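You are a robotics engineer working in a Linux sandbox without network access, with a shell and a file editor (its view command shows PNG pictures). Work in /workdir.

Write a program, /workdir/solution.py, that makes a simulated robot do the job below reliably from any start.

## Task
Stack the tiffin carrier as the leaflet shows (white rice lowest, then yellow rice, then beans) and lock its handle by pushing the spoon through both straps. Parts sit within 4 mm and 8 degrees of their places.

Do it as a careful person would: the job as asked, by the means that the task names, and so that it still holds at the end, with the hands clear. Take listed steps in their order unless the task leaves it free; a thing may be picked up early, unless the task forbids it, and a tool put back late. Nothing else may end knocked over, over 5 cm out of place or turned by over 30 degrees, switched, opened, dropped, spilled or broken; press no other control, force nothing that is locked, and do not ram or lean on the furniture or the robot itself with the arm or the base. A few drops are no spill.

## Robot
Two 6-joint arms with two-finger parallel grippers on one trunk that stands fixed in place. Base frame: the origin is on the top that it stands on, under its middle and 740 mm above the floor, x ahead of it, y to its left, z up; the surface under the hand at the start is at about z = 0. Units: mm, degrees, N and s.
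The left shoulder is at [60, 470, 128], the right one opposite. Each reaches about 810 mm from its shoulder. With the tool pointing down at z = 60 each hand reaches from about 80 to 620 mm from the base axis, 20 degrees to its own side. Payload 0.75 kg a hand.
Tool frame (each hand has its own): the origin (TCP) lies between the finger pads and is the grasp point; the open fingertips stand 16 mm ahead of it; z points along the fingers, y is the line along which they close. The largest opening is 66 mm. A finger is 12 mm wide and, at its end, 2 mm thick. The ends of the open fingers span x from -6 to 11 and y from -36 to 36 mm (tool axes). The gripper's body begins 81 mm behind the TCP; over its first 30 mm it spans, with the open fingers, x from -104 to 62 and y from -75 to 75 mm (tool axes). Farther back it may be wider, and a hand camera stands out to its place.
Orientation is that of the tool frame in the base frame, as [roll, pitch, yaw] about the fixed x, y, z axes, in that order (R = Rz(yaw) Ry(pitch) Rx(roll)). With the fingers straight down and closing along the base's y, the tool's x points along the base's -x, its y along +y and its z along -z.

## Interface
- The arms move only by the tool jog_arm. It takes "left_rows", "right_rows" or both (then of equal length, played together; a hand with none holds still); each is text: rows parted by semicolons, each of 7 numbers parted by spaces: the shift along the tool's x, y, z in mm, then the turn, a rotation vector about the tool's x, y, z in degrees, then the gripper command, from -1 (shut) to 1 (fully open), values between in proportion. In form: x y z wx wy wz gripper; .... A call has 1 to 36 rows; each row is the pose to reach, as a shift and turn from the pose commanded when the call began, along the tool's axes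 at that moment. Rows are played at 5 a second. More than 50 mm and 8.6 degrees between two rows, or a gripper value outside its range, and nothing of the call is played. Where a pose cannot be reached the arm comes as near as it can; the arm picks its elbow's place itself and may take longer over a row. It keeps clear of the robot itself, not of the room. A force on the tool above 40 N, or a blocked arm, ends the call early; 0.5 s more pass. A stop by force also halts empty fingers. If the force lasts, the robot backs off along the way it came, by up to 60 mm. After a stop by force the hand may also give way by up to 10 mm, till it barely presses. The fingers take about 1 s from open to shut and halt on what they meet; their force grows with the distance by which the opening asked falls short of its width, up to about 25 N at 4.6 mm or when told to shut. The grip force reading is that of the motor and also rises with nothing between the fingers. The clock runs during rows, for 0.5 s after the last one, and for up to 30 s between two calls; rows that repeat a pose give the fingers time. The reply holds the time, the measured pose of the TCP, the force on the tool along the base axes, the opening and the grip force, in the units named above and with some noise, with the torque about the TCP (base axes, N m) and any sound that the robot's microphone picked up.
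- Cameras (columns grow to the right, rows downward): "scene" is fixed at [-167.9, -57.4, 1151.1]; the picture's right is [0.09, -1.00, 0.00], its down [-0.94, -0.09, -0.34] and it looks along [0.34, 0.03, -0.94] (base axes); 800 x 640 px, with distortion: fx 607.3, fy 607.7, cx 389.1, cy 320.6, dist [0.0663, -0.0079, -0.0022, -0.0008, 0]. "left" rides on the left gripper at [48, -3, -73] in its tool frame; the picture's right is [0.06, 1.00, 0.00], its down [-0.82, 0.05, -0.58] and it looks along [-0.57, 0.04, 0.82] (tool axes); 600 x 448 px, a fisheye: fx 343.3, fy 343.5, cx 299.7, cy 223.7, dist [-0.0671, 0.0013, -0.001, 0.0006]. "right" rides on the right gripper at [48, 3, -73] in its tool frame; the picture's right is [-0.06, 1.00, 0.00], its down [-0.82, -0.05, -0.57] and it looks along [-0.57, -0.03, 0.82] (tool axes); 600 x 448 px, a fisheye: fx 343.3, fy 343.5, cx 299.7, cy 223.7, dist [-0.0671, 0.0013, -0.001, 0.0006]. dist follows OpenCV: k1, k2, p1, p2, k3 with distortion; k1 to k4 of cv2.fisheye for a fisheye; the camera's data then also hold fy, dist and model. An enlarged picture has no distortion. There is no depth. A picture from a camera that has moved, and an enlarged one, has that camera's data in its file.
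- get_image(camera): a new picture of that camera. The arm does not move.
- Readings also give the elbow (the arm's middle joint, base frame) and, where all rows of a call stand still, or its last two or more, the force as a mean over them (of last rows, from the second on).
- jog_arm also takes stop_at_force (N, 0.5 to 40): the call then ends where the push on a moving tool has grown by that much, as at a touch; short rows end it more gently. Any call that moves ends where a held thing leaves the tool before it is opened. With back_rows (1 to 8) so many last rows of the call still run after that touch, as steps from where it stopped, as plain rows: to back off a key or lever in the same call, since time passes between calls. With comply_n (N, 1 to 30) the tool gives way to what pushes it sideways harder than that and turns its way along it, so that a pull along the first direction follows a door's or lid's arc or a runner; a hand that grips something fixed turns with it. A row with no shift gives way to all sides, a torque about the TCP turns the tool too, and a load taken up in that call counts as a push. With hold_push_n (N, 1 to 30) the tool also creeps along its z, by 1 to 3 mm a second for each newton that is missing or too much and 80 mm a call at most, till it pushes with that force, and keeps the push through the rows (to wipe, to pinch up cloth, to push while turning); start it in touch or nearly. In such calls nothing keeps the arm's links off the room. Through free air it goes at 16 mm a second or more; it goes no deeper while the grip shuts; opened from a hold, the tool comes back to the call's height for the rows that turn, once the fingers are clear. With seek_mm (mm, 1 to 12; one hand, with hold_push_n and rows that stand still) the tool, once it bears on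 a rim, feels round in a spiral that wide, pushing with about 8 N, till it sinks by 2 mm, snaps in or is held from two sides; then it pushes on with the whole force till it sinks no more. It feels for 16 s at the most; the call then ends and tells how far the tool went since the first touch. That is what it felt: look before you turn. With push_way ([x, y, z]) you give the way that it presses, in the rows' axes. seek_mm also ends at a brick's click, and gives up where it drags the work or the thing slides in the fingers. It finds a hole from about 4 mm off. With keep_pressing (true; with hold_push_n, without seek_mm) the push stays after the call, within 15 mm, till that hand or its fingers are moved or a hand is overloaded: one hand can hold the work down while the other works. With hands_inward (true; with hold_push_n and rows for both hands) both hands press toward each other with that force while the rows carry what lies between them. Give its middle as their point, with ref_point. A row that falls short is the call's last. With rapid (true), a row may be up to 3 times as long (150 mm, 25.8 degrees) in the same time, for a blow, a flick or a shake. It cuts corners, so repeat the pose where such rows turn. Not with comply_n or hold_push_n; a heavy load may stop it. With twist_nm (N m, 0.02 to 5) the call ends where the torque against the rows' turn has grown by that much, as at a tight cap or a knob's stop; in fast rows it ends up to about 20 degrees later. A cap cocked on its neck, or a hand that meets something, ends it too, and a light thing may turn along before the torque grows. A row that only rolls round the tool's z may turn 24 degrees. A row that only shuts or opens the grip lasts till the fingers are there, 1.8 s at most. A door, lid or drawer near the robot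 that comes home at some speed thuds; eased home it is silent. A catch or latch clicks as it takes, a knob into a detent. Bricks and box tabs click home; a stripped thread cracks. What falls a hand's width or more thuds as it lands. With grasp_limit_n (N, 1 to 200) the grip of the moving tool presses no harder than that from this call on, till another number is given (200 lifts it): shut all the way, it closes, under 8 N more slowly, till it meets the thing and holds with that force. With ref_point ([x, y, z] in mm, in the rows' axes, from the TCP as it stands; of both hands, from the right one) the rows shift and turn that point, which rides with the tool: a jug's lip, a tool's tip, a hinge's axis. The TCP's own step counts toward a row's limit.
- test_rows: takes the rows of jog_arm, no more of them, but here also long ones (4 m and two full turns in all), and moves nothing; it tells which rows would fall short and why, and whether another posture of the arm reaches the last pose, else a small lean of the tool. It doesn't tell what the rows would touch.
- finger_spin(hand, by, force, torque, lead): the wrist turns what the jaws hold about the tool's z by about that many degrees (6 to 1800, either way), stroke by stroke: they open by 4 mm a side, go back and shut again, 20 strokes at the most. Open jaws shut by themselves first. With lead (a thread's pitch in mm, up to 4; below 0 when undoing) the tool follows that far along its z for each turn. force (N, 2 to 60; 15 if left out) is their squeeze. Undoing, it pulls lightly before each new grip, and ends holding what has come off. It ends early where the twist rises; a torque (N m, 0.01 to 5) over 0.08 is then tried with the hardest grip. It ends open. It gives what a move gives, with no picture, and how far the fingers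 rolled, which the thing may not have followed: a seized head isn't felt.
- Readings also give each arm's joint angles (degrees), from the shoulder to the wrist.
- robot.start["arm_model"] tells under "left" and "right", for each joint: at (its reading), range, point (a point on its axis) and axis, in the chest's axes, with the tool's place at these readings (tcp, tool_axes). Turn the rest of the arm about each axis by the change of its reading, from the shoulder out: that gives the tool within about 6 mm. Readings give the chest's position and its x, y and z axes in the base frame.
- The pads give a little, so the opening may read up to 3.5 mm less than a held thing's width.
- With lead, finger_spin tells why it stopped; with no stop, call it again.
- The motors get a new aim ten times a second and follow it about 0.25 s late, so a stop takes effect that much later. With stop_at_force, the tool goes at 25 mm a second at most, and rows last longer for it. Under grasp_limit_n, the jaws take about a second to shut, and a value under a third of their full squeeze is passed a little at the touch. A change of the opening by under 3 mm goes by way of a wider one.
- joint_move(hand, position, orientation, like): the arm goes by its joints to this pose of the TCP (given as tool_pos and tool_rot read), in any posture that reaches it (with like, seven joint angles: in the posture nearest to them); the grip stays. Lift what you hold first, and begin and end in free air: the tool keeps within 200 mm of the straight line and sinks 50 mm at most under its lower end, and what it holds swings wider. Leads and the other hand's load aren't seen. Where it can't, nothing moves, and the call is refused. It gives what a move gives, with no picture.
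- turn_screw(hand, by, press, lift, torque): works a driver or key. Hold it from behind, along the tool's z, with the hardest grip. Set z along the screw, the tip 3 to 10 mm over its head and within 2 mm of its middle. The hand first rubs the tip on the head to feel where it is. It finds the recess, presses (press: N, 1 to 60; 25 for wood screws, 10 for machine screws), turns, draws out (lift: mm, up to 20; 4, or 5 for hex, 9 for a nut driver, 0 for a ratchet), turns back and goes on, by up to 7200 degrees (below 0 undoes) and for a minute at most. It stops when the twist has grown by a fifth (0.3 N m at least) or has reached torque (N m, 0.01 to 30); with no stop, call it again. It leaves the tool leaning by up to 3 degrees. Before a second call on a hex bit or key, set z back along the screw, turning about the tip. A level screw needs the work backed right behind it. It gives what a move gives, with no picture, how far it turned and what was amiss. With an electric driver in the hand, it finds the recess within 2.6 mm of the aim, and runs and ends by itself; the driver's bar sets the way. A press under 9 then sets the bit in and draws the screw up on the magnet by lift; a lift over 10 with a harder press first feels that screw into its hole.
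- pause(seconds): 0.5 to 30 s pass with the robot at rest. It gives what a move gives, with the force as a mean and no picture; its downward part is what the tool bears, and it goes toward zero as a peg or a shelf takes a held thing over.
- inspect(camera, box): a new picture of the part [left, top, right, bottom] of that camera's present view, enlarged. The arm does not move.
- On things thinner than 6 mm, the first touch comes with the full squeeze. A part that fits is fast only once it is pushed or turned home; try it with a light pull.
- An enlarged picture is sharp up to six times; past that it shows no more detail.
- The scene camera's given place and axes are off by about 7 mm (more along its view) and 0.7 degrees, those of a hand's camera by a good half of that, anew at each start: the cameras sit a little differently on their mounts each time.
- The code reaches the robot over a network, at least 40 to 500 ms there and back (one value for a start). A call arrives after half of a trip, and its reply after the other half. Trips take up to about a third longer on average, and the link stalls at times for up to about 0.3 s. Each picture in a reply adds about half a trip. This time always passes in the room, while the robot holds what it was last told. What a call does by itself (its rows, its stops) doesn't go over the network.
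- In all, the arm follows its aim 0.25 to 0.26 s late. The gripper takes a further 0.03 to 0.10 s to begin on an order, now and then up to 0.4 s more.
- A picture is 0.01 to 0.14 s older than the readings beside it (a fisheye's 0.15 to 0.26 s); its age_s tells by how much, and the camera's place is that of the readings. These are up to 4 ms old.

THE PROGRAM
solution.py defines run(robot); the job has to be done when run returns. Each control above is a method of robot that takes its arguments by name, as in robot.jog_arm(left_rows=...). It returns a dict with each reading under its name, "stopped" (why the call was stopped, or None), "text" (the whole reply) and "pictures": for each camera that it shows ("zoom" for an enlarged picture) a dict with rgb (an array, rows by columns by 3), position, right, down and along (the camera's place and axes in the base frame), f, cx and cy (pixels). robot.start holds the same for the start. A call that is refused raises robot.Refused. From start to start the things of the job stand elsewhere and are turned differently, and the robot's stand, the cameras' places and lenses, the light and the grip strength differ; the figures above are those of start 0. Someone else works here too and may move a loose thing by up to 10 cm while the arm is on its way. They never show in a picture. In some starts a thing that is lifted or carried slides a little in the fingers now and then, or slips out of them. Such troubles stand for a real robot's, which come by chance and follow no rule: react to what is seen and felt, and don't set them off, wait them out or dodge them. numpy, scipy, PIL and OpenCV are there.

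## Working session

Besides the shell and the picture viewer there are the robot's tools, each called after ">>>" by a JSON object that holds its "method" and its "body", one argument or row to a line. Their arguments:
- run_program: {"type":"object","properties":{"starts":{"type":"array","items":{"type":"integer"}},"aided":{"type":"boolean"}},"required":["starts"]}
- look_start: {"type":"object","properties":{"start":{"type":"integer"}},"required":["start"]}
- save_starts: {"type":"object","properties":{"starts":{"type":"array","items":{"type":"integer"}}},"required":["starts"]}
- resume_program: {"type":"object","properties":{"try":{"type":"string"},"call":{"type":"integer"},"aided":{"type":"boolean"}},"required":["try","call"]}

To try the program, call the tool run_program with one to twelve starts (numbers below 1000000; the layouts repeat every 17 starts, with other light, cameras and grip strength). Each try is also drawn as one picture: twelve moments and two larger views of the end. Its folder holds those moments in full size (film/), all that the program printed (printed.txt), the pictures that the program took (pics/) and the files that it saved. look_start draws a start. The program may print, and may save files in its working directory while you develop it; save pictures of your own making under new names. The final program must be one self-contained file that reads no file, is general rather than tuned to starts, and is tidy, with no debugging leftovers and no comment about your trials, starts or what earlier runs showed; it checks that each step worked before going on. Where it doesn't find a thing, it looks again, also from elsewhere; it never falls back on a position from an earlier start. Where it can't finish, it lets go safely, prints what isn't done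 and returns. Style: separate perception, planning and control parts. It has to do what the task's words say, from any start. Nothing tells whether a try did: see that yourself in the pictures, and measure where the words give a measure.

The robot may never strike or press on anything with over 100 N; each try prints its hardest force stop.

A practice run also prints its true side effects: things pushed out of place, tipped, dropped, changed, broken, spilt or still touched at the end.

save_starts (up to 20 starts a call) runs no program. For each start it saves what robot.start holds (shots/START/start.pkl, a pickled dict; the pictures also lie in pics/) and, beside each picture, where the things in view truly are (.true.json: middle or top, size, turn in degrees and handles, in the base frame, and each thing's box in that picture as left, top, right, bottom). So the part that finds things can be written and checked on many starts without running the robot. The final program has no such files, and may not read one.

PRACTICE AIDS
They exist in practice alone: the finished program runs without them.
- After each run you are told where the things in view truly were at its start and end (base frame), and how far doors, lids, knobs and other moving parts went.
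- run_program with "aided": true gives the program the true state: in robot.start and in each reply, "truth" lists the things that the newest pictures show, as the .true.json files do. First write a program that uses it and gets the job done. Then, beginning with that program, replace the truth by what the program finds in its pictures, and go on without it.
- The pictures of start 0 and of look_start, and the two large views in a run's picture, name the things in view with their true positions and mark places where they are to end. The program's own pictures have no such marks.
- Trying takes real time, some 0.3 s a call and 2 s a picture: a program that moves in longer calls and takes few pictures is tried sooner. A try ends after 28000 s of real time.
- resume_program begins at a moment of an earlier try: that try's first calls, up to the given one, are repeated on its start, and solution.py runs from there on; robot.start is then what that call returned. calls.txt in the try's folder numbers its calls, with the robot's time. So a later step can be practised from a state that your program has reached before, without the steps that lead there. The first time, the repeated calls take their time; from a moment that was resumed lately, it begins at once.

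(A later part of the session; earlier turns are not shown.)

```bash
cd /workdir && cat src/20_things.py src/25_kin.py
```

```text
# ----------------------------------------------------------------------------
# Geometry: the things and the robot
# ----------------------------------------------------------------------------

STRAP_TOP = 185.0
STRAP_IN, STRAP_OUT = 55.0, 57.5
HOLE_LOW, HOLE_HIGH = 168.0, 174.0
LOOP_DROP = 16.9      # underside of a tier's loops, below its rim
PLATE_END = 66.0
ROLLER_Z = 50.3
SPOON_TIP, SPOON_BOWL = -99.5, 79.0
SPOON_HOME = 13.0     # the spoon's middle, from the carrier's axis toward its bowl
FINGERTIP = np.array([2.5, 0.0, 16.0])


def frame_shape():
    s = Shape()
    s.oval(57.7, 0)
    s.oval(57.7, 3)
    s.solid(np.r_[ring(57.7, 0), ring(57.7, 3)])
    half = [(9, 3), (9, 177), (5, STRAP_TOP)]
    outline = half + [(-y, z) for y, z in half[::-1]]
    hole = [(5.6, HOLE_LOW), (5.6, HOLE_HIGH), (-5.6, HOLE_HIGH), (-5.6, HOLE_LOW)]
    for k in (1, -1):
        x = (k * STRAP_IN, k * STRAP_OUT)
        for cut in (outline, hole):
            s.cut([(x[0], y, z) for y, z in cut], (x[1] - x[0]) * X)
        s.block(x, (-9, 9), (0, HOLE_LOW))
        s.block(x, (5.6, 9), (HOLE_LOW - 1, 177))
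        s.block(x, (-9, -5.6), (HOLE_LOW - 1, 177))
        s.solid(np.r_[box_corners(x, (-9, 9), (HOLE_HIGH, 177)), box_corners(x, (-5, 5), (STRAP_TOP,))])
    return s


def tier_shape(height):
    s = Shape()
    s.oval(52, height)
    s.oval(50.3, height)
    s.oval(51.9, 4)
    s.rod((0, 0, 4), (0, 0, height), 51.9)
    s.solid(np.r_[ring(49, 0), ring(49, 4)])
    z = (height - LOOP_DROP, height - 8.1)
    for k in (1, -1):
        for x, y in ((62, 12.7), (59.7, 10.4)):
            root = np.sqrt(52 ** 2 - y ** 2)
            for level in z:
                s.path([(k * root, y, level), (k * x, y, level), (k * x, -y, level), (k * root, -y, level)])
            for side in (y, -y):
                s.path([(k * x, side, z[0]), (k * x, side, z[1])])
        s.block((k * 59.7, k * 62), (-12.7, 12.7), z)
        for m in (1, -1):
            s.block((k * 49, k * 62), (m * 10.4, m * 12.7), z)
    return s


def lid_shape():
    s = Shape()
    for radius, z in ((53, 4.4), (53, 6.3), (11.8, 15.1), (11.8, 24)):
        s.oval(radius, z)
    s.rod((0, 0, 15.1), (0, 0, 24), 11.8)
    s.solid(np.r_[ring(53, 4.4), ring(53, 6.3), ring(12, 12)])
    return s


def handle_shape():
    s = Shape()
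    s.cut([(PLATE_END, 17, 0), (PLATE_END, -17, 0), (-PLATE_END, -17, 0), (-PLATE_END, 17, 0)], 3 * Z)
    s.block((-53.5, 53.5), (-17, 17), (0, 3))
    s.rod((-30, 0, ROLLER_Z), (30, 0, ROLLER_Z), 7.7)
    for k in (1, -1):
        s.cut([(k * 53.5, 10.2, 0), (k * 59, 10.2, 0), (k * 59, -10.2, 0), (k * 53.5, -10.2, 0)], 3 * Z)
        s.block((k * 59, k * PLATE_END), (-17, 17), (0, 3))
        for m in (1, -1):
            s.block((k * 50, k * PLATE_END), (m * 10.2, m * 17), (0, 3))
            s.rod((k * 44, m * 14, 3), (k * 44, m * 14, 30.2), 1.6)
            s.rod((k * 44, m * 14, 30.2), (k * 39.6, m * 1.8, ROLLER_Z), 1.6)
    return s


def spoon_shape():
    s = Shape()
    half = [(58, 4), (SPOON_TIP + 8.5, 4), (SPOON_TIP, 1.7)]
    top = np.array([(x, y, 0) for x, y in half + [(x, -y) for x, y in half[::-1]]], float)
    s.path(top)
    s.path(top - 2 * Z)
    s.solid(np.r_[top, top - 2 * Z])
    s.oval(20.7, 0, x=SPOON_BOWL, width=14.25)
    s.solid(np.r_[ring(1, 0, 16) * (20.5, 14, 1), ring(1, -6, 8) * (6, 4, 1)] + SPOON_BOWL * X)
    return s


def boxes(*spans):
    s = Shape()
    for span in spans:
        s.block(*span)
    return s


def leaflet_shape():
    s = Shape()
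    s.solid(np.r_[box_corners((-210, 210), (-100, 100), (0,)), box_corners((-210, 210), (-20, 100), (268,))])
    return s


def stand_shape():
    """The mast and the bases of both arms."""
    s = Shape()
    s.solid(np.r_[ring(54, 0, 12), ring(54, 95, 12)])
    s.block((-120, 35), (-45, 45), (95, 600))
    for y in (470, -470):
        for radius, top in ((108, 5), (70, 82), (52, 150)):
            s.solid(np.r_[ring(radius, 0, 12), ring(radius, top, 12)] + (60, y, 0))
    return s


@functools.lru_cache(maxsize=None)
def finger_shape(opening):
    s = Shape()
    for k in (1, -1):
        def at(*corners):
            return np.array([(x, k * (opening / 2 + 0.3 + y), z) for x, y, z in corners])

        s.path(at((-16.8, 4, -24), (-2.5, 0, 16), (7.6, 0, 16), (7.6, 1.5, 16), (13.9, 14.6, -14)), spacing=1.5)
        s.solid(at((-2.5, 0, 16), (7.6, 0, 16), (-2.5, 1.5, 16), (7.6, 1.5, 16),
                   (-16.8, 4, -24), (16, 4, -24), (-14, 18, -24), (16, 18, -24)))
        s.solid(at(*box_corners((-16.8, 16), (4, 18), (-24,)), *box_corners((-25, 28), (5, 26), (-38, -52)),
                   *box_corners((-19, 19), (5, 26), (-70,))))
    return s


FRAME = frame_shape()
BLOCK = boxes(((-55, 55), (-25, 25), (0, 12)), ((-51.5, -41.5), (-25, 25), (12, 24)),
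              ((43.5, 53.5), (-25, 25), (12, 24)))
LEAFLET = leaflet_shape()
PALM = boxes(((-20, 22), (-76, 76), (-98, -67)), ((-32, 32), (-45, 45), (-112, -81)),
             ((-104, -30), (-23, 23), (-137, -95)), ((30, 63), (-16, 16), (-112, -70)),
             ((-34, 32), (-32, 32), (-225, -97)))
FOREARM = boxes(((0, 300), (-36, 36), (-36, 36)))
UPPER_ARM = boxes(((-30, 30), (-50, 50), (150, 260)), ((-30, 95), (-55, 55), (260, 335)))
STAND = stand_shape()


def grasp(point, yaw, lean=0.0, roll=0.0):
    """Tool pose with the fingertips at `point`: camera toward `yaw`, fingers leaning that way."""
    return (shift(*point) @ turn(Z, yaw) @ turn(X, roll) @ turn(Y, -lean)
            @ pose(np.diag([-1.0, 1.0, -1.0])) @ shift(*-FINGERTIP))


class Part:
    """One loose part: its shape, its height in the stack and the ways to hold it.

    `grips` are (cost, tool pose in the part's frame), and hold as well after any
    of the `turns`. `width` is what the jaws meet and `opening` how wide they
    come to it. At the height `entry` the part begins to thread over the straps.
    """

    def __init__(self, name, shape, seat, entry, width, opening, grips, turns=(0, 180), rest=np.eye(4)):
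        self.name, self.shape, self.seat, self.entry, self.rest = name, shape, seat, entry, rest
        self.width, self.opening, self.grips, self.turns = width, opening, grips, turns


def tier_part(name, height, seat):
    grips = []
    for angle, side, lean in itertools.product(range(30, 151, 6), (90, -90), range(-40, 41, 8)):
        point = apply(turn(Z, angle), (51.1, 0, height - 12 + abs(lean) / 20))
        grips.append(((lean / 25) ** 2 + ((angle - 90) / 60) ** 2, grasp(point, angle + side, lean)))
    return Part(name, tier_shape(height), seat, STRAP_TOP + LOOP_DROP - height, 2.0, 22, grips)


def lid_part():
    grips = [((lean / 25) ** 2, grasp((0, 0, 16), 0, lean) @ shift(0, 0, lean / 15)) for lean in range(0, 41, 8)]
    return Part("lid", lid_shape(), 140.6, STRAP_TOP - 4.4, 23.6, 44, grips, turns=range(0, 360, 15))


def handle_part():
    grips = [((lean / 25) ** 2 + (roll / 20) ** 2, grasp((0, 0, ROLLER_Z), 0, lean, roll) @ shift(0, 0, 9))
             for lean in range(-32, 33, 8) for roll in range(-40, 41, 8)]
    return Part("handle", handle_shape(), HOLE_LOW - 3, STRAP_TOP, 15.4, 38, grips)


def spoon_part():
    grips = [((lean / 30) ** 2 + (yaw == 0), grasp((x, 0, -1), yaw, lean) @ shift(0, 0, 4))
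             for x in (SPOON_BOWL, 20) for yaw in (0, 180) for lean in range(-40, 41, 8)]
    return Part("spoon", spoon_shape(), HOLE_LOW + 2, None, 28.5, 48, grips, (0,), shift(0, 0, 4.8) @ turn(Y, -1.6))


TIERS = [tier_part("white rice", 58, 3), tier_part("yellow rice", 50, 57), tier_part("beans", 42, 103)]
LID, HANDLE, SPOON = lid_part(), handle_part(), spoon_part()
PARTS = TIERS + [LID, HANDLE, SPOON]
SHAPES = {"frame": FRAME, "block": BLOCK, "leaflet": LEAFLET, **{part.name: part.shape for part in PARTS}}


# ----------------------------------------------------------------------------
# Geometry: the arms
# ----------------------------------------------------------------------------

SHOULDERS = {"left": np.array([60.0, 470.0, 128.0]), "right": np.array([60.0, -470.0, 128.0])}
ELBOW = np.array([59.55, 0.0, 300.0])
FOREARM_LENGTH, HAND_LENGTH = 300.0, 199.7
JOINT_AXES = (Z, Y, Y, X, Y, X)
FLANGE = shift(HAND_LENGTH, 0, 0) @ pose([[0, 0, 1], [0, 1, 0], [-1, 0, 0]])
JOINT_LOW = np.array([-165, -80, -64, -110, 12, -162])
JOINT_HIGH = np.array([165, 66, 78, 110, 120, 162])
JOINT_LEVERS = np.array([8.0, 8.0, 6.0, 4.0, 4.0, 2.2])   # about the most that one degree moves anything


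def joint_frames(hand, q):
    T, frames = shift(*SHOULDERS[hand]), []
    for index, (axis, angle) in enumerate(zip(JOINT_AXES, q)):
        if index in (2, 3):
            T = T @ shift(*(ELBOW if index == 2 else FOREARM_LENGTH * X))
        T = T @ turn(axis, angle)
        frames.append(T)
    return frames


def tool_pose(hand, q):
    return joint_frames(hand, q)[-1] @ FLANGE


def joint_steps(hand, q):
    """Columns: the step of the tool, in the base frame, for one degree of each joint."""
    return np.array([carry_step(T)[:, 3:] @ axis for T, axis in zip(joint_frames(hand, q), JOINT_AXES)]).T


def joints(hand, T):
    """Joint angles for a tool pose; out of reach, the elbow comes out straight."""
    wrist = T[:3, 3] - HAND_LENGTH * T[:3, 2] - SHOULDERS[hand]
    upper, crook = norm(ELBOW), np.arctan2(ELBOW[0], ELBOW[2])
    bend = np.arccos(np.clip((wrist @ wrist - upper ** 2 - FOREARM_LENGTH ** 2) / (2 * upper * FOREARM_LENGTH), -1, 1))
    lift = (np.arctan2(np.hypot(*wrist[:2]), wrist[2]) - crook
            - np.arctan2(FOREARM_LENGTH * np.sin(bend), upper + FOREARM_LENGTH * np.cos(bend)))
    q = [heading(wrist), np.degrees(lift), np.degrees(bend + crook) - 90]
    R = (turn(Z, q[0]) @ turn(Y, q[1] + q[2]))[:3, :3].T @ T[:3, :3] @ FLANGE[:3, :3].T
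    return np.r_[q, np.degrees([np.arctan2(R[1, 0], -R[2, 0]), np.arccos(np.clip(R[0, 0], -1, 1)),
                                np.arctan2(R[0, 1], R[0, 2])])]


def joint_margin(q):
    return float(np.minimum(q - JOINT_LOW, JOINT_HIGH - q).min())


def arm_bodies(hand, q, opening):
    """The fingers, palm, forearm and upper arm as (shape, pose)."""
    frames = joint_frames(hand, q)
    tool = frames[-1] @ FLANGE
    return [(finger_shape(round(opening)), tool), (PALM, tool), (FOREARM, frames[2]), (UPPER_ARM, frames[1])]


def other(hand):
    return HANDS[1 - HANDS.index(hand)]
```

```bash
cd /workdir && cat src/30_fit.py src/40_room.py
```

```text
# ----------------------------------------------------------------------------
# Perception: pictures and edge fitting
# ----------------------------------------------------------------------------

class Picture:
    """One camera picture with its lens model."""

    def __init__(self, data):
        self.rgb = np.ascontiguousarray(data["rgb"])
        self.size = np.array(self.rgb.shape[1::-1])
        self.focal = np.array([data["f"], data.get("fy", data["f"])], float)
        self.centre = np.array([data["cx"], data["cy"]], float)
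        self.fisheye = data.get("model") == "fisheye"
        self.dist = np.array(data.get("dist", [0, 0]), float)
        axes = np.array([data["right"], data["down"], data["along"]], float).T
        self.given_pose = pose(Rotation.from_matrix(axes).as_matrix(), data["position"])
        self._slopes = None

    def project(self, points):
        """Pixels of points in the camera's frame."""
        radial = np.hypot(points[..., 0], points[..., 1]) + 1e-9
        if self.fisheye:
            angle = np.arctan2(radial, points[..., 2])
            reach = angle * (1 + sum(k * angle ** (2 * i + 2) for i, k in enumerate(self.dist)))
        else:
            reach = np.minimum(radial / np.maximum(points[..., 2], 1e-3), 3.0)
            reach = reach * (1 + self.dist[0] * reach ** 2 + self.dist[1] * reach ** 4)
        return self.centre + self.focal * points[..., :2] * (reach / radial)[..., None]

    def shows(self, pixels, border=3):
        inside = ((pixels > border) & (pixels < self.size - 1 - border)).all(-1)
        if self.fisheye:
            inside &= np.linalg.norm(pixels - self.centre, axis=-1) < 0.54 * self.size[0]
        return inside

    def sample(self, image, pixels):
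        pixels = pixels.astype(np.float32)
        return cv2.remap(image, pixels[..., 0], pixels[..., 1], cv2.INTER_LINEAR, borderMode=cv2.BORDER_REPLICATE)

    def slopes(self):
        """Gradients of brightness and of two colour contrasts."""
        if self._slopes is None:
            r, g, b = np.log(self.rgb.astype(np.float32) + 20).transpose(2, 0, 1)
            layers = cv2.GaussianBlur(np.dstack([(r + g + b) / 3, b - r, g - (r + b) / 2]), (0, 0), 0.8)
            self._slopes = [cv2.Sobel(layers, -1, dx, 1 - dx, scale=1 / 8) for dx in (1, 0)]
        return self._slopes


class EdgeSearch:
    """The picture's edges found across each visible edge point of a posed shape.

    Offsets are in mm at the thing, and `rates` tells how a step of the shape
    (in its own frame) moves each point across its edge.
    """

    KEPT = 7

    def __init__(self, picture, shape, T, blockers, spread, least=1.5):
        eye = inverse(T)[:3, 3]
        points, tangents = shape.edges(eye)
        seen = apply(T, points)
        keep = picture.shows(picture.project(seen))
        keep[keep] = ~shape.hides(eye, points[keep], -0.15)
        for other, other_T, margin in blockers:
            back = inverse(other_T)
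            keep[keep] = ~other.hides(back[:3, 3], apply(back, seen[keep]), margin)
        keep &= np.abs((unit(points - eye) * tangents).sum(1)) < 0.96
        self.points, tangents, seen = points[keep], tangents[keep], seen[keep]
        self.count = len(seen)
        if self.count < 12:
            self.count = 0
            return
        self.pixels = picture.project(seen)
        by_axis = np.stack([picture.project(seen + 0.1 * axis) - self.pixels for axis in T[:3, :3].T], 2) * 10
        run = np.einsum("nij,nj->ni", by_axis, tangents)
        self.normals = unit(run)[:, ::-1] * [1, -1]
        across = np.einsum("ni,nij->nj", self.normals, by_axis)
        self.scale = np.linalg.norm(across, axis=1)
        across = unit(across)
        self.rates = np.c_[across, np.cross(self.points, across) * np.radians(1)]
        self.doubt = np.sqrt(np.einsum("ni,ij,nj->n", self.rates, spread, self.rates))
        self._find_edges(picture, run, np.clip(3 * self.doubt, least, 45) + 2 / self.scale)

    def _find_edges(self, picture, run, reach):
        half = int(min((reach * self.scale).max(), 160)) + 2
        steps = np.arange(-half, half + 1)
        line = self.pixels[:, None] + steps[None, :, None] * self.normals[:, None]
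        nx, ny = self.normals.T[:, :, None, None]
        stride = unit(run) * np.clip(0.5 * np.linalg.norm(run, axis=1), 1.0, 4.0)[:, None]
        across, power = 0, 0
        for k in (-1, 0, 1):
            gx, gy = (picture.sample(s, line + k * stride[:, None]) for s in picture.slopes())
            across = across + (gx * nx + gy * ny) / 3
            power = power + (gx ** 2 + gy ** 2).sum(2) / 3
        strength = np.linalg.norm(across, axis=2)
        weight = (strength ** 2 / (power + 1e-9)) ** 3 * strength ** 2 / (strength ** 2 + 0.012 ** 2)
        weight *= 0.75 + 0.25 * strength / (strength + 0.05)
        before, here, after = strength[:, :-2], strength[:, 1:-1], strength[:, 2:]
        offsets = (steps[1:-1] + 0.5 * (before - after) / np.minimum(before - 2 * here + after, -1e-9))
        offsets /= self.scale[:, None]
        peak = (here > before) & (here >= after) & picture.shows(line[:, 1:-1], 2) & (np.abs(offsets) < reach[:, None])
        weight = np.where(peak, weight[:, 1:-1], 0)
        best = np.argsort(-weight, axis=1)[:, :self.KEPT]
        self.weights = np.take_along_axis(weight, best, 1)
        self.offsets = np.where(self.weights > 0, np.take_along_axis(offsets, best, 1), 1e3)
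        self.reach = reach

    def _votes(self, moved, blur):
        """Each found edge's vote for points that have moved so far."""
        return self.weights * np.exp(-0.5 * ((self.offsets - moved[..., None]) / blur[:, None]) ** 2)

    def _blur(self, blur):
        return np.maximum(blur, 0.8 / self.scale)

    def support(self, step, blur=0.35):
        """For each point, from 0 to 1, how well an edge of the picture lies on it."""
        return self._votes(self.rates @ step, self._blur(blur)).max(1)

    def scores(self, steps, blur):
        """Summed support of many steps at once, less what clutter gives by chance."""
        blur = self._blur(blur)
        grid = np.linspace(-1, 1, int(np.clip(4 * (self.reach / blur).max(), 21, 241)))
        table = self._votes(grid[:, None] * self.reach, blur).max(2)
        table -= 0.7 * table.mean(0)
        table[[0, -1]] = 0
        index = np.clip(((steps @ self.rates.T) / self.reach + 1) * (len(grid) - 1) / 2 + 0.5, 0, len(grid) - 1)
        return table[index.astype(int), np.arange(self.count)].sum(1)

    def equations(self, step, blur):
        """Weighted normal equations that draw the points to their nearest edges."""
        blur = self._blur(blur)
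        votes = self._votes(self.rates @ step, blur)
        best = votes.argmax(1)[:, None]
        weight = np.take_along_axis(votes, best, 1)[:, 0] / (8 * blur ** 2)
        target = np.take_along_axis(self.offsets, best, 1)[:, 0]
        return (self.rates.T * weight) @ self.rates, self.rates.T @ (weight * target)


class Fit:
    """The pose of a shape in a camera's frame, from the edges in its pictures.

    `spread` is the covariance of the guess, as a step in the shape's frame.
    `blockers` are (shape, pose in the camera's frame, margin) that may hide it.
    """

    def __init__(self, pictures, shape, guess, spread, blockers=()):
        self.T, self.quality, self.count = guess, 0.0, 0
        self.information = np.zeros((6, 6))
        self.searches = []
        spread = spread + np.diag([1e-4] * 6)
        stiffness = np.linalg.inv(spread)
        window = spread
        for stage in range(4):
            searches = [EdgeSearch(p, shape, self.T, blockers, window) for p in pictures]
            searches = [s for s in searches if s.count]
            if not searches:
                return
            home = to_step(inverse(self.T) @ guess)
            if stage < 2:
                starts, blur = self._hunt(searches, window, home, stiffness)
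            else:
                starts, blur = [np.zeros(6)], 0.6
            settled = [self._settle(searches, start, blur, home, stiffness) for start in starts]
            _, step, self.information, pull = max(settled, key=lambda s: s[0])
            self.T = self.T @ from_step(step)
            window = np.linalg.inv(stiffness + self.information / (250 if stage == 0 else 10))
        self.searches = searches
        self.pull = pull - self.information @ step
        self.points = np.concatenate([s.points for s in searches])
        self.support = np.concatenate([s.support(step) for s in searches])
        self.count, self.quality = len(self.support), float(self.support.mean())

    @staticmethod
    def _hunt(searches, window, home, stiffness):
        """Random search, from coarse to fine, for the few most promising steps."""
        random = np.random.default_rng(0)
        root = np.linalg.cholesky(window)
        doubt = np.sqrt(np.mean(np.concatenate([s.doubt for s in searches]) ** 2))
        steps = random.normal(size=(2500, 6)) @ root.T
        steps[0] = 0
        rates = np.concatenate([s.rates for s in searches])
        blur = max(doubt / 4, 0.4)
        for _ in range(4):
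            score = sum(s.scores(steps, blur) for s in searches)
            score -= np.einsum("ni,ij,nj->n", steps - home, stiffness, steps - home)
            best = steps[np.argsort(-score)[:60]]
            jitter = np.linalg.inv(np.linalg.inv(window) * 4 + rates.T @ rates / len(rates) / (0.6 * blur) ** 2)
            steps = np.r_[best, np.repeat(best, 20, 0) + random.normal(size=(1200, 6)) @ np.linalg.cholesky(jitter).T]
            blur = max(blur * 0.65, 0.4)
        starts = []
        for step in best:
            if len(starts) < 8 and all(np.abs(rates @ (step - other)).mean() > 0.7 * blur for other in starts):
                starts.append(step)
        return starts, blur * 1.3

    @staticmethod
    def _settle(searches, step, blur, home, stiffness):
        for blur in np.r_[np.geomspace(blur, 0.3, 8), [0.3] * 3]:
            information, pull = map(sum, zip(*(s.equations(step, blur) for s in searches)))
            step = np.linalg.solve(information + stiffness, pull + stiffness @ home)
        score = sum(s.support(step).sum() for s in searches) - (step - home) @ stiffness @ (step - home)
        return score, step, information, pull


# ----------------------------------------------------------------------------
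# Perception: the state of the room
# ----------------------------------------------------------------------------

def variance(*sigmas):
    return np.diag(np.square(np.ravel(sigmas)))


def read_pose(reply, hand):
    rotation = Rotation.from_euler("xyz", reply[hand + "_tool_rot"], degrees=True)
    return pose(rotation.as_matrix(), reply[hand + "_tool_pos"])


class Room:
    """Kalman filter over the poses of the things and the errors of the arms.

    Each arm's true joints differ from their readings by a fixed offset and a
    play that changes with posture, and its camera sits off its given mount.
    A thing's pose is kept in the base frame, or in the tool that holds it.
    """

    OFFSET = variance(1.2, 1.2, 1.2, 2.0, 2.0, 4.0)
    PLAY = variance(0.4, 0.4, 0.4, 0.6, 0.6, 0.8)
    MOUNT = variance(4.0, 4.0, 4.0, 0.5, 0.5, 0.5)
    FIT_FLOOR = variance(0.25, 0.25, 0.25, 0.2, 0.2, 0.2)

    def __init__(self, start):
        keys = [(hand, kind) for hand in HANDS for kind in ("offset", "play", "mount")] + list(SHAPES)
        self.slot = {key: slice(6 * i, 6 * i + 6) for i, key in enumerate(keys)}
        self.cov = np.zeros((6 * len(keys),) * 2)
        self.poses, self.holder = {}, {}
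        self.q, self.offset, self.play, self.mount, self.given_mount, self.opening = {}, {}, {}, {}, {}, {}
        for hand in HANDS:
            tool = read_pose(start, hand)
            self.q[hand], self.offset[hand], self.play[hand] = joints(hand, tool), np.zeros(6), np.zeros(6)
            self.mount[hand] = self.given_mount[hand] = inverse(tool) @ Picture(start["pictures"][hand]).given_pose
            self.opening[hand] = start[hand + "_grip_width"]
            for kind, spread in (("offset", self.OFFSET), ("play", self.PLAY), ("mount", self.MOUNT)):
                self.loosen((hand, kind), spread)

    def loosen(self, key, spread):
        self.cov[self.slot[key], self.slot[key]] += spread

    def read(self, hand, tool):
        """Take a new reading of a tool's pose."""
        q = joints(hand, tool)
        moved, self.q[hand] = np.abs(q - self.q[hand]), q
        keep, slot = np.exp(-norm(moved) / 80), self.slot[hand, "play"]
        self.play[hand] = self.play[hand] * keep
        self.cov[slot] *= keep
        self.cov[:, slot] *= keep
        self.loosen((hand, "play"), self.PLAY * (1 - keep ** 2) + variance(np.minimum(moved, 0.3) / 2))

    def read_reply(self, reply):
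        for hand in HANDS:
            self.read(hand, read_pose(reply, hand))
            self.opening[hand] = max(reply[hand + "_grip_width"], 0)

    def joints(self, hand):
        return self.q[hand] + self.offset[hand] + self.play[hand]

    def tool(self, hand):
        return tool_pose(hand, self.joints(hand))

    def camera(self, hand):
        return self.tool(hand) @ self.mount[hand]

    def pose(self, name):
        if name in HANDS:
            return self.tool(name)
        return self.tool(self.holder[name]) @ self.poses[name] if name in self.holder else self.poses[name]

    def body(self, name):
        """Shape and pose of a thing, or of the fingers of a hand."""
        return (finger_shape(round(self.opening[name])) if name in HANDS else SHAPES[name]), self.pose(name)

    def things(self, but=()):
        return [self.body(name) for name in self.poses if name not in but] + [(STAND, np.eye(4))]

    def arm(self, hand):
        return arm_bodies(hand, self.joints(hand), self.opening[hand])

    def _rates(self, name):
        """How the state's errors move a thing or a hand, as a step in the base frame."""
        rates = np.zeros((6, len(self.cov)))
        hand = name if name in HANDS else self.holder.get(name)
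        if hand:
            rates[:, self.slot[hand, "offset"]] = rates[:, self.slot[hand, "play"]] = joint_steps(hand, self.joints(hand))
        if name not in HANDS:
            rates[:, self.slot[name]] = carry_step(self.pose(name))
        return rates

    def _seen_rates(self, hand, name):
        rates = self._rates(name) - self._rates(hand)
        rates[:, self.slot[hand, "mount"]] -= carry_step(self.camera(hand))
        return carry_step(inverse(self.pose(name))) @ rates

    def spread(self, hand, name):
        """Covariance of a thing's pose as a hand's camera should see it."""
        H = self._seen_rates(hand, name)
        return H @ self.cov @ H.T

    def update(self, hand, name, fit):
        """Take in where a hand's camera has seen a thing."""
        soften = np.linalg.inv(np.eye(6) + fit.information @ self.FIT_FLOOR)
        information, pull = soften @ fit.information, soften @ fit.pull
        applied = np.zeros(len(self.cov))
        for _ in range(3):
            H = self._seen_rates(hand, name)
            gain = self.cov @ H.T @ np.linalg.inv(np.eye(6) + information @ H @ self.cov @ H.T)
            miss = to_step(inverse(self.pose(name)) @ self.camera(hand) @ fit.T) + H @ applied
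            total = gain @ (information @ miss + pull)
            self._correct(total - applied)
            applied = total
        self.cov -= gain @ information @ H @ self.cov
        self.cov = (self.cov + self.cov.T) / 2

    def _correct(self, change):
        for hand in HANDS:
            self.offset[hand] = self.offset[hand] + change[self.slot[hand, "offset"]]
            self.play[hand] = self.play[hand] + change[self.slot[hand, "play"]]
            self.mount[hand] = self.mount[hand] @ from_step(change[self.slot[hand, "mount"]])
        for name in self.poses:
            self.poses[name] = self.poses[name] @ from_step(change[self.slot[name]])

    def put(self, name, T, spread):
        """Start afresh with a thing that stands at T."""
        self.forget(name)
        self.poses[name] = T
        self.loosen(name, spread)

    def forget(self, name):
        self.poses.pop(name, None)
        self.holder.pop(name, None)
        self.cov[self.slot[name]] = 0
        self.cov[:, self.slot[name]] = 0

    def hand_over(self, name, hand):
        """From now on a thing goes with a hand, or with none."""
        T = self.pose(name)
        F = np.eye(len(self.cov))
        F[self.slot[name]] = carry_step(inverse(T)) @ (self._rates(name) - (self._rates(hand) if hand else 0))
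        self.cov = F @ self.cov @ F.T
        self.holder.pop(name, None)
        self.poses[name] = inverse(self.tool(hand)) @ T if hand else T
        if hand:
            self.holder[name] = hand


class Eyes:
    """Takes pictures with the hand cameras and keeps the room up to date with them."""

    GOOD_FIT = 0.42

    def __init__(self, robot, room):
        self.robot, self.room = robot, room
        self.lens = {hand: Picture(robot.start["pictures"][hand]) for hand in HANDS}

    def _taken(self, hand, data):
        picture = Picture(data)
        self.room.read(hand, picture.given_pose @ inverse(self.room.given_mount[hand]))
        return picture

    def wide(self, hand):
        return self._taken(hand, self.robot.get_image(camera=hand)["pictures"][hand])

    def zoom(self, hand, points, margin):
        """An enlarged picture round the points, or None if they are out of view."""
        lens = self.lens[hand]
        seen = apply(inverse(self.room.camera(hand)), points)
        pixels = lens.project(seen)
        inside = lens.shows(pixels, -40)
        if inside.mean() < 0.2:
            return None
        pad = margin * lens.focal[0] / np.linalg.norm(seen[inside], axis=1).mean()
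        low, high = pixels[inside].min(0) - pad, pixels[inside].max(0) + pad
        middle, half = (low + high) / 2, np.maximum((high - low) / 2, 45)
        low, high = np.clip(middle - half, 0, lens.size - 41), np.clip(middle + half, 40, lens.size - 1)
        box = [int(v) for v in (*low, *high)]
        return self._taken(hand, self.robot.inspect(camera=hand, box=box)["pictures"]["zoom"])

    def _blockers(self, hand, name):
        """What may hide a thing from a hand's camera, in that camera's frame."""
        room = self.room
        bodies = [(*body, 0.6) for body in room.things(but=(name, "leaflet", "block"))]
        bodies += [(*body, 3.0) for body in room.arm(other(hand))]
        if name != hand:
            bodies.append((*room.body(hand), 1.5))
        back = inverse(room.camera(hand))
        shape, T = room.body(name)
        middle, radius = apply(back @ T, (shape.low + shape.high) / 2), norm(shape.high - shape.low) / 2
        near = []
        for shape, T, margin in bodies:
            centre = apply(back @ T, (shape.low + shape.high) / 2)
            nearest = middle * np.clip(centre @ middle / (middle @ middle), 0, 1)
            if norm(centre - nearest) < radius + norm(shape.high - shape.low) / 2:
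                near.append((shape, back @ T, margin))
        return near

    def fit(self, hand, name, picture, extra=0):
        """Fit a thing near where it is believed to be; `extra` widens the search."""
        shape, T = self.room.body(name)
        spread = self.room.spread(hand, name) + extra + variance([0.4] * 3 + [0.3] * 3)
        return Fit([picture], shape, inverse(self.room.camera(hand)) @ T, spread, self._blockers(hand, name))

    def measure(self, hand, name, picture, jolt=None):
        """Update a thing from a picture. Failing that, allow for a jolt of that covariance."""
        fit = self.fit(hand, name, picture)
        if jolt is not None and fit.quality < self.GOOD_FIT + 0.15:
            wider = self.fit(hand, name, picture, jolt)
            if wider.quality > max(fit.quality + 0.08, self.GOOD_FIT):
                self.room.loosen(name, jolt)
                fit = wider
        if fit.quality < self.GOOD_FIT or fit.count < 40:
            return False
        self.room.update(hand, name, fit)
        return True

    def look(self, hand, names, focus=None, margin=12.0, jolts=None):
        """Zoom in on the focus points, or on the first thing, and return the things that were seen."""
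        if focus is None:
            shape, T = self.room.body(names[0])
            focus = apply(T, shape.skin)
        picture = self.zoom(hand, focus, margin)
        if picture is None:
            return []
        return [name for name in names if self.measure(hand, name, picture, (jolts or {}).get(name))]

    def calibrate(self, hand):
        """Find where the camera sits from its view of the open fingertips."""
        picture = self._taken(hand, self.robot.inspect(camera=hand, box=[150, 70, 450, 370])["pictures"]["zoom"])
        return self.measure(hand, hand, picture)
```

```bash
cd /workdir && cat src/50_find.py src/60_plan.py src/70_arm.py
```

```text
# ----------------------------------------------------------------------------
# Perception: finding things
# ----------------------------------------------------------------------------

# ----------------------------------------------------------------------------
# Planning: grips, viewpoints and routes
# ----------------------------------------------------------------------------

APPROACH = 75.0       # from where a hand looks at a part to where it grips it
BACK_OFF = 24.0       # from a part that is let go to where the fingers are clear
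LIFT = 35.0
FREE_GAP = 28.0       # kept from everything on a route
WORK_LIMIT = 690.0    # the table's far side


def room_for(bodies, obstacles):
    """Clearance of the bodies from the obstacles, the table and the far side."""
    least = clearance(bodies, obstacles)
    for shape, T in bodies[1:]:
        skin = apply(T, shape.skin)
        least = min(least, skin[:, 2].min(), WORK_LIMIT + FREE_GAP - skin[:, 0].max())
    return least


def reach_cost(hand, tools):
    margin = min(joint_margin(joints(hand, T)) for T in tools)
    return np.inf if margin < 0 else 2 * max(1 - margin / 22, 0) ** 2


def room_cost(hand, tools, opening, obstacles):
    least = FAR
    for T in tools:
        least = min(least, room_for(arm_bodies(hand, joints(hand, T), opening), obstacles))
        if least < 6:
            return np.inf
    return 4 * max(1 - (least - 6) / 18, 0) ** 2


class Site:
    """A place where a part is taken or left, in one of its allowed turns.

    `way` lists the part's poses on its way in; the last is where it stands.
    """

    def __init__(self, way, back):
        self.way, self.back = way, back
        self.pose = way[-1]

    def tools(self, grip):
        away = shift(0, 0, -self.back)
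        return [T @ grip for T in self.way[::-1]] + [self.pose @ grip @ away]


def table_sites(part, T):
    return [Site([shift(0, 0, LIFT) @ T @ turn(Z, a), T @ turn(Z, a)], APPROACH) for a in part.turns]


def carrier_way(part):
    """Poses of a part on its way into the carrier, in the frame's axes."""
    if part is SPOON:
        return [shift(x, 0, part.seat + 1) for x in np.linspace(PLATE_END - SPOON_TIP + 16, SPOON_HOME, 4)]
    return [shift(0, 0, z) for z in np.linspace(STRAP_TOP + 18, part.seat, int((STRAP_TOP - part.seat) / 30) + 2)]


def carrier_sites(part, frame):
    turns = (0, 180) if part is SPOON else part.turns
    return [Site([frame @ turn(Z, a) @ T for T in carrier_way(part)], BACK_OFF) for a in turns]


class Transfer:
    """One hand takes a part at one site with a grip and leaves it at another."""

    def __init__(self, hand, grip, source, target, cost):
        self.hand, self.grip, self.source, self.target, self.cost = hand, grip, source, target, cost


class GripPlanner:
    """Finds the hand and grip for moving a part, by way of the table if need be."""

    def __init__(self, part, obstacles):
        self.part, self.obstacles = part, obstacles

    def _reachable(self, hand, grips, sites):
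        """For each grip, the (cost, site) within the arm's reach."""
        found = [[(reach_cost(hand, site.tools(grip)), site) for site in sites] for _, grip in grips]
        return [[option for option in options if option[0] < np.inf] for options in found]

    def _best_site(self, hand, grip, options):
        best = (np.inf, None)
        for cost, site in sorted(options, key=lambda o: o[0]):
            if cost < best[0]:
                cost += room_cost(hand, site.tools(grip), self.part.opening, self.obstacles)
                best = min(best, (cost, site), key=lambda o: o[0])
        return best

    def _ranked(self, hand, grips, site_lists, count):
        """The cheapest few (cost, grip, sites) that serve one site of each list."""
        reachable = zip(grips, *(self._reachable(hand, grips, sites) for sites in site_lists))
        hopes = [(cost + sum(min(o[0] for o in options) for options in ends), cost, grip, ends)
                 for (cost, grip), *ends in reachable if all(ends)]
        found = []
        for hope, cost, grip, ends in sorted(hopes, key=lambda h: h[0]):
            if len(found) >= count and hope >= found[count - 1][0]:
                break
            sites = []
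            for options in ends[::-1]:
                if cost < np.inf:
                    extra, site = self._best_site(hand, grip, options)
                    cost, sites = cost + extra, [site] + sites
            if cost < np.inf:
                found = sorted(found + [(cost, grip, sites)], key=lambda f: f[0])
        return found[:count]

    def direct(self, sources, targets, choices=None):
        """The best single transfer, or None."""
        choices = choices or {hand: self.part.grips for hand in HANDS}
        found = [Transfer(hand, grip, *sites, cost) for hand, grips in choices.items()
                 for cost, grip, sites in self._ranked(hand, grips, [sources, targets], 1)]
        return min(found, key=lambda t: t.cost, default=None)

    def relay(self, sources, targets):
        """The best transfer to a free spot from which a second one reaches the target."""
        first, second = ({hand: [(cost, grip) for cost, grip, _ in self._ranked(hand, self.part.grips, [sites], 8)]
                          for hand in HANDS} for sites in (sources, targets))
        period = 360 // len(self.part.turns)
        spots = []
        for x, y, yaw in itertools.product(range(120, 521, 50), range(-400, 401, 50), range(0, period, 30)):
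            T = standing(x, y, yaw) @ self.part.rest
            sites = table_sites(self.part, T)
            hope = sum(min([cost + reach_cost(hand, [site.pose @ grip]) for hand in HANDS
                            for cost, grip in choices[hand][:3] for site in sites[::len(sites) // 8 + 1]], default=np.inf)
                       for choices in (first, second))
            if hope < np.inf and clearance([(self.part.shape, T)], self.obstacles) > 35:
                spots.append((hope + norm(T[:3, 3] - targets[0].pose[:3, 3]) / 1000, sites))
        found = []
        for _, sites in sorted(spots, key=lambda s: s[0])[:25]:
            onward = self.direct(sites, targets, second)
            there = onward and self.direct(sources, sites, first)
            if there:
                there.cost = (there.cost + onward.cost) / 2
                found.append(there)
        return min(found, key=lambda t: t.cost, default=None)


def looking(eye, target, aim=40.0):
    """Tool pose whose camera at `eye` has the target `aim` degrees off the fingers."""
    sight = np.asarray(target, float) - eye
    lean = 90 - np.degrees(np.arcsin(-sight[2] / norm(sight))) - aim
    return pose(grasp(eye, heading(sight), lean)[:3, :3], eye) @ shift(-48, 0, 73)


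def viewpoints(hand, target, distances, elevations):
    """Reachable (cost, tool pose, eye) round a target."""
    for distance, elevation, bearing in itertools.product(distances, elevations, range(0, 360, 12)):
        eye = target + distance * (turn(Z, bearing) @ turn(Y, -elevation))[:3, 0]
        T = looking(eye, target)
        cost = reach_cost(hand, [T])
        if cost < np.inf:
            yield cost + distance / 150, T, eye


def hidden_share(eye, points, bodies):
    hidden = np.zeros(len(points), bool)
    for shape, T in bodies:
        back = inverse(T)
        hidden |= shape.hides(apply(back, eye), apply(back, points), 4.0)
    return hidden.mean()


def best_viewpoint(hand, options, points, blockers, obstacles):
    """The cheapest option that sees the points and keeps clear of the obstacles."""
    best = (np.inf, None)
    for cost, T, eye in sorted(options, key=lambda o: o[0]):
        if cost >= best[0]:
            break
        cost += 8 * hidden_share(eye, points, blockers)
        if cost < best[0] and room_for(arm_bodies(hand, joints(hand, T), 66), obstacles) > FREE_GAP + 8:
            best = (cost, T)
    if best[1] is None:
        raise Trouble(f"the {hand} hand finds no place to look from")
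    return best[1]


def levelled(T):
    """The pose with its z turned upright by the shortest way."""
    axis = np.cross(T[:3, 2], Z)
    return pose(turn(unit(axis), tilt_of(T))[:3, :3] @ T[:3, :3], T[:3, 3])


class RoutePlanner:
    """Finds a free way for one arm. What it holds, as (shape, pose in the tool), stays level."""

    def __init__(self, hand, opening, obstacles, held=None):
        self.hand, self.opening, self.obstacles, self.held = hand, opening, obstacles, held

    def between(self, a, b, share):
        """Joint angles so far along the leg from a to b."""
        q = a + (b - a) * share
        if self.held is None:
            return q
        load = self.held[1]

        def tilt(q):
            T = tool_pose(self.hand, q) @ load
            return to_step(inverse(levelled(T)) @ T)

        T = levelled(tool_pose(self.hand, q) @ load) @ from_step(tilt(a) * (1 - share) + tilt(b) * share)
        return joints(self.hand, T @ inverse(load))

    def _room(self, q):
        bodies = arm_bodies(self.hand, q, self.opening)
        if self.held:
            bodies.append((self.held[0], bodies[0][1] @ self.held[1]))
        return room_for(bodies, self.obstacles)

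    def _free(self, a, b, ends, gap):
        """Whether a leg keeps the gap, or less of it only near the route's ends."""
        count = int(np.abs((b - a) * JOINT_LEVERS).max() / 22) + 2
        samples = np.array([self.between(a, b, t) for t in np.linspace(0, 1, count + 1)])
        if min(map(joint_margin, samples)) < min(joint_margin(a), joint_margin(b), 0) - 4:
            return False
        if np.abs(np.diff(samples, axis=0)).max() > 30:
            return False
        for q in samples[np.argsort(np.abs(np.arange(count + 1) - count / 2))]:
            place = tool_pose(self.hand, q)[:3, 3]
            if self._room(q) < min([gap] + [room - 3 + norm(place - end) / 6 for end, room in ends]):
                return False
        return True

    def _exits(self, q):
        """Ways out of a pose: up as far as the arm gets, then in toward the shoulder and aside."""
        T = tool_pose(self.hand, q)
        wrist = (T[:3, 3] - HAND_LENGTH * T[:3, 2] - SHOULDERS[self.hand]) * [1, 1, 0]
        exits = {}
        for height, radius, swing in itertools.product((0, 150, 220, 290, 350), (700, 430, 330, 240), (0, -15, 15)):
            rise = max(height - T[2, 3], 0)
            lifts = [joints(self.hand, shift(0, 0, up) @ T) for up in np.arange(rise, 15, -20)]
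            last = joints(self.hand, shift(*(rise * Z - max(norm(wrist) - radius, 0) * unit(wrist))) @ T)
            last[0] += swing
            stops = [q] + [lift for lift in lifts if joint_margin(lift) > 0][:1]
            if norm(last - stops[-1]) > 1:
                stops.append(last)
            if len(stops) == 1 or joint_margin(last) > 0:
                exits[np.round(stops).tobytes()] = stops
        return list(exits.values())

    def route(self, start, goal):
        """Joint angles of the stops on a short free way from start to goal."""
        ends = [(tool_pose(self.hand, q)[:3, 3], self._room(q)) for q in (start, goal)]
        ways = [(out, back[::-1]) for out, back in itertools.product(self._exits(start), self._exits(goal))]
        ways.sort(key=lambda w: (np.linalg.norm(np.diff(w[0] + w[1], axis=0) * JOINT_LEVERS, axis=1) + 40).sum())
        for gap in (FREE_GAP, FREE_GAP / 2):
            known = {}
            for out, back in ways:
                legs = [*zip(out, out[1:]), *zip(back, back[1:]), (out[-1], back[0])]
                keys = [np.round(leg).tobytes() for leg in legs]
                if len(known) > 400 or not all(known.get(key, True) for key in keys):
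                    continue
                for key, leg in zip(keys, legs):
                    if key not in known:
                        known[key] = self._free(*leg, ends, gap)
                    if not known[key]:
                        break
                else:
                    return out + back
        raise Trouble(f"the {self.hand} arm finds no free way")


# ----------------------------------------------------------------------------
# Control: moving an arm
# ----------------------------------------------------------------------------

class Arm:
    """Moves one arm to true poses, allowing for its sag, friction and reading errors."""

    SLACK = np.array([0.23, 0.5, 0.28, 0.14, 0.12, 0.22])    # how far a joint trails its command
    JITTER = np.array([0.1, 0.2, 0.15, 0.1, 0.1, 0.15])      # how unsure a small move of a joint is

    def __init__(self, robot, room, hand):
        self.robot, self.room, self.hand = robot, room, hand
        self.jaws = 1.0
        self.sag, self.bare_sag, self.slack = np.zeros(6), np.zeros(6), np.zeros(6)
        self._resume(robot.start)

    def _resume(self, reply):
        """Make the commanded pose known again by commanding the present one."""
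        hand = self.hand
        self.command = read_pose(reply, hand)
        self.room.read_reply(self.robot.joint_move(
            hand=hand, position=reply[hand + "_tool_pos"], orientation=reply[hand + "_tool_rot"],
            like=reply[hand + "_joint angles"]))

    @property
    def load(self):
        return next((name for name, hand in self.room.holder.items() if hand == self.hand), None)

    def _play(self, commands, **options):
        steps = (to_step(inverse(self.command) @ T) for T in commands)
        rows = ";".join(" ".join(f"{v:.3f}" for v in (*step, self.jaws)) for step in steps)
        reply = self.robot.jog_arm(**{self.hand + "_rows": rows}, **options)
        self.command = commands[-1]
        self.room.read_reply(reply)
        if reply["stopped"]:
            self._resume(reply)
            raise Trouble(f"the {self.hand} arm was stopped: {reply['stopped']}")

    def follow(self, path, touching=False, **options):
        """Go through true joint angles, one set a row."""
        room, hand = self.room, self.hand
        last, commands = room.joints(hand), []
        error = last - room.q[hand]
        for q in path:
            self.slack = np.clip(self.slack + 10 * (q - last), -self.SLACK, self.SLACK)
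            commands.append(tool_pose(hand, q - error + self.sag + self.slack))
            last = q
        self._play(commands + commands[-1:], **options)
        if not touching:
            self.sag = joints(hand, self.command) - room.q[hand] - self.slack
            if not self.load:
                self.bare_sag = self.sag

    def slide(self, goal, pace=8.0, touching=False, **options):
        """Go straight to a tool pose, by `pace` mm a row."""
        start = self.room.tool(self.hand)
        step = to_step(inverse(start) @ goal)
        count = min(int(max(norm(step[:3]), 4 * norm(step[3:])) / pace) + 1, 34)
        path = [joints(self.hand, start @ from_step(step * t)) for t in np.arange(1, count + 1) / count]
        if min(map(joint_margin, path)) < -9:
            raise Trouble(f"the {self.hand} arm does not reach")
        self.follow(path, touching, **options)

    def nudge(self, point, step, tolerance, touching=False):
        """Shift a frame that rides with the tool by a small step, with the joints that do it most surely."""
        q = self.room.joints(self.hand)
        rates = carry_step(inverse(point)) @ joint_steps(self.hand, q) / tolerance[:, None]
        wanted, unsure = step / tolerance, np.square(rates * self.JITTER).sum(0)
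        options = []
        for used in itertools.product((0, 1), repeat=6):
            change = np.linalg.solve((rates * used).T @ (rates * used) + 0.02 * np.eye(6), (rates * used).T @ wanted)
            options.append((norm(rates @ change - wanted) ** 2 + unsure @ used, change))
        change = min(options[1:], key=lambda option: option[0])[1]
        count = int(np.abs(change * JOINT_LEVERS).max() / 8) + 2
        self.follow([q + change * t for t in np.arange(1, count + 1) / count], touching)

    def travel(self, goal, obstacles):
        """Go to a tool pose by a free route."""
        room, hand = self.room, self.hand
        held = (SHAPES[self.load], room.poses[self.load]) if self.load else None
        planner = RoutePlanner(hand, room.opening[hand], obstacles, held)
        pace = 26 if held else 38
        for stop in planner.route(room.joints(hand), joints(hand, goal))[1:]:
            start = room.joints(hand)
            shares = np.linspace(0, 1, 41)
            tools = [tool_pose(hand, planner.between(start, stop, share)) for share in shares]
            steps = np.array([to_step(inverse(a) @ b) for a, b in zip(tools, tools[1:])])
            effort = np.r_[0, np.cumsum(np.maximum(np.linalg.norm(steps[:, :3], axis=1),
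                                                   5.5 * np.linalg.norm(steps[:, 3:], axis=1)))]
            pieces = int(effort[-1] / (17 * pace)) + 1
            count = int(1.57 * effort[-1] / pieces / pace) + 2
            eased = (1 - np.cos(np.pi * np.arange(1, count + 1) / count)) / 2
            for piece in range(pieces):
                along = np.interp((piece + eased) / pieces * effort[-1], effort, shares)
                self.follow([planner.between(start, stop, share) for share in along])

    def set_jaws(self, opening):
        """Open to a width, or shut for a width of 0, and return the width reached."""
        self.jaws = opening / 33 - 1
        self._play([self.command] * 4)
        return self.room.opening[self.hand]
```

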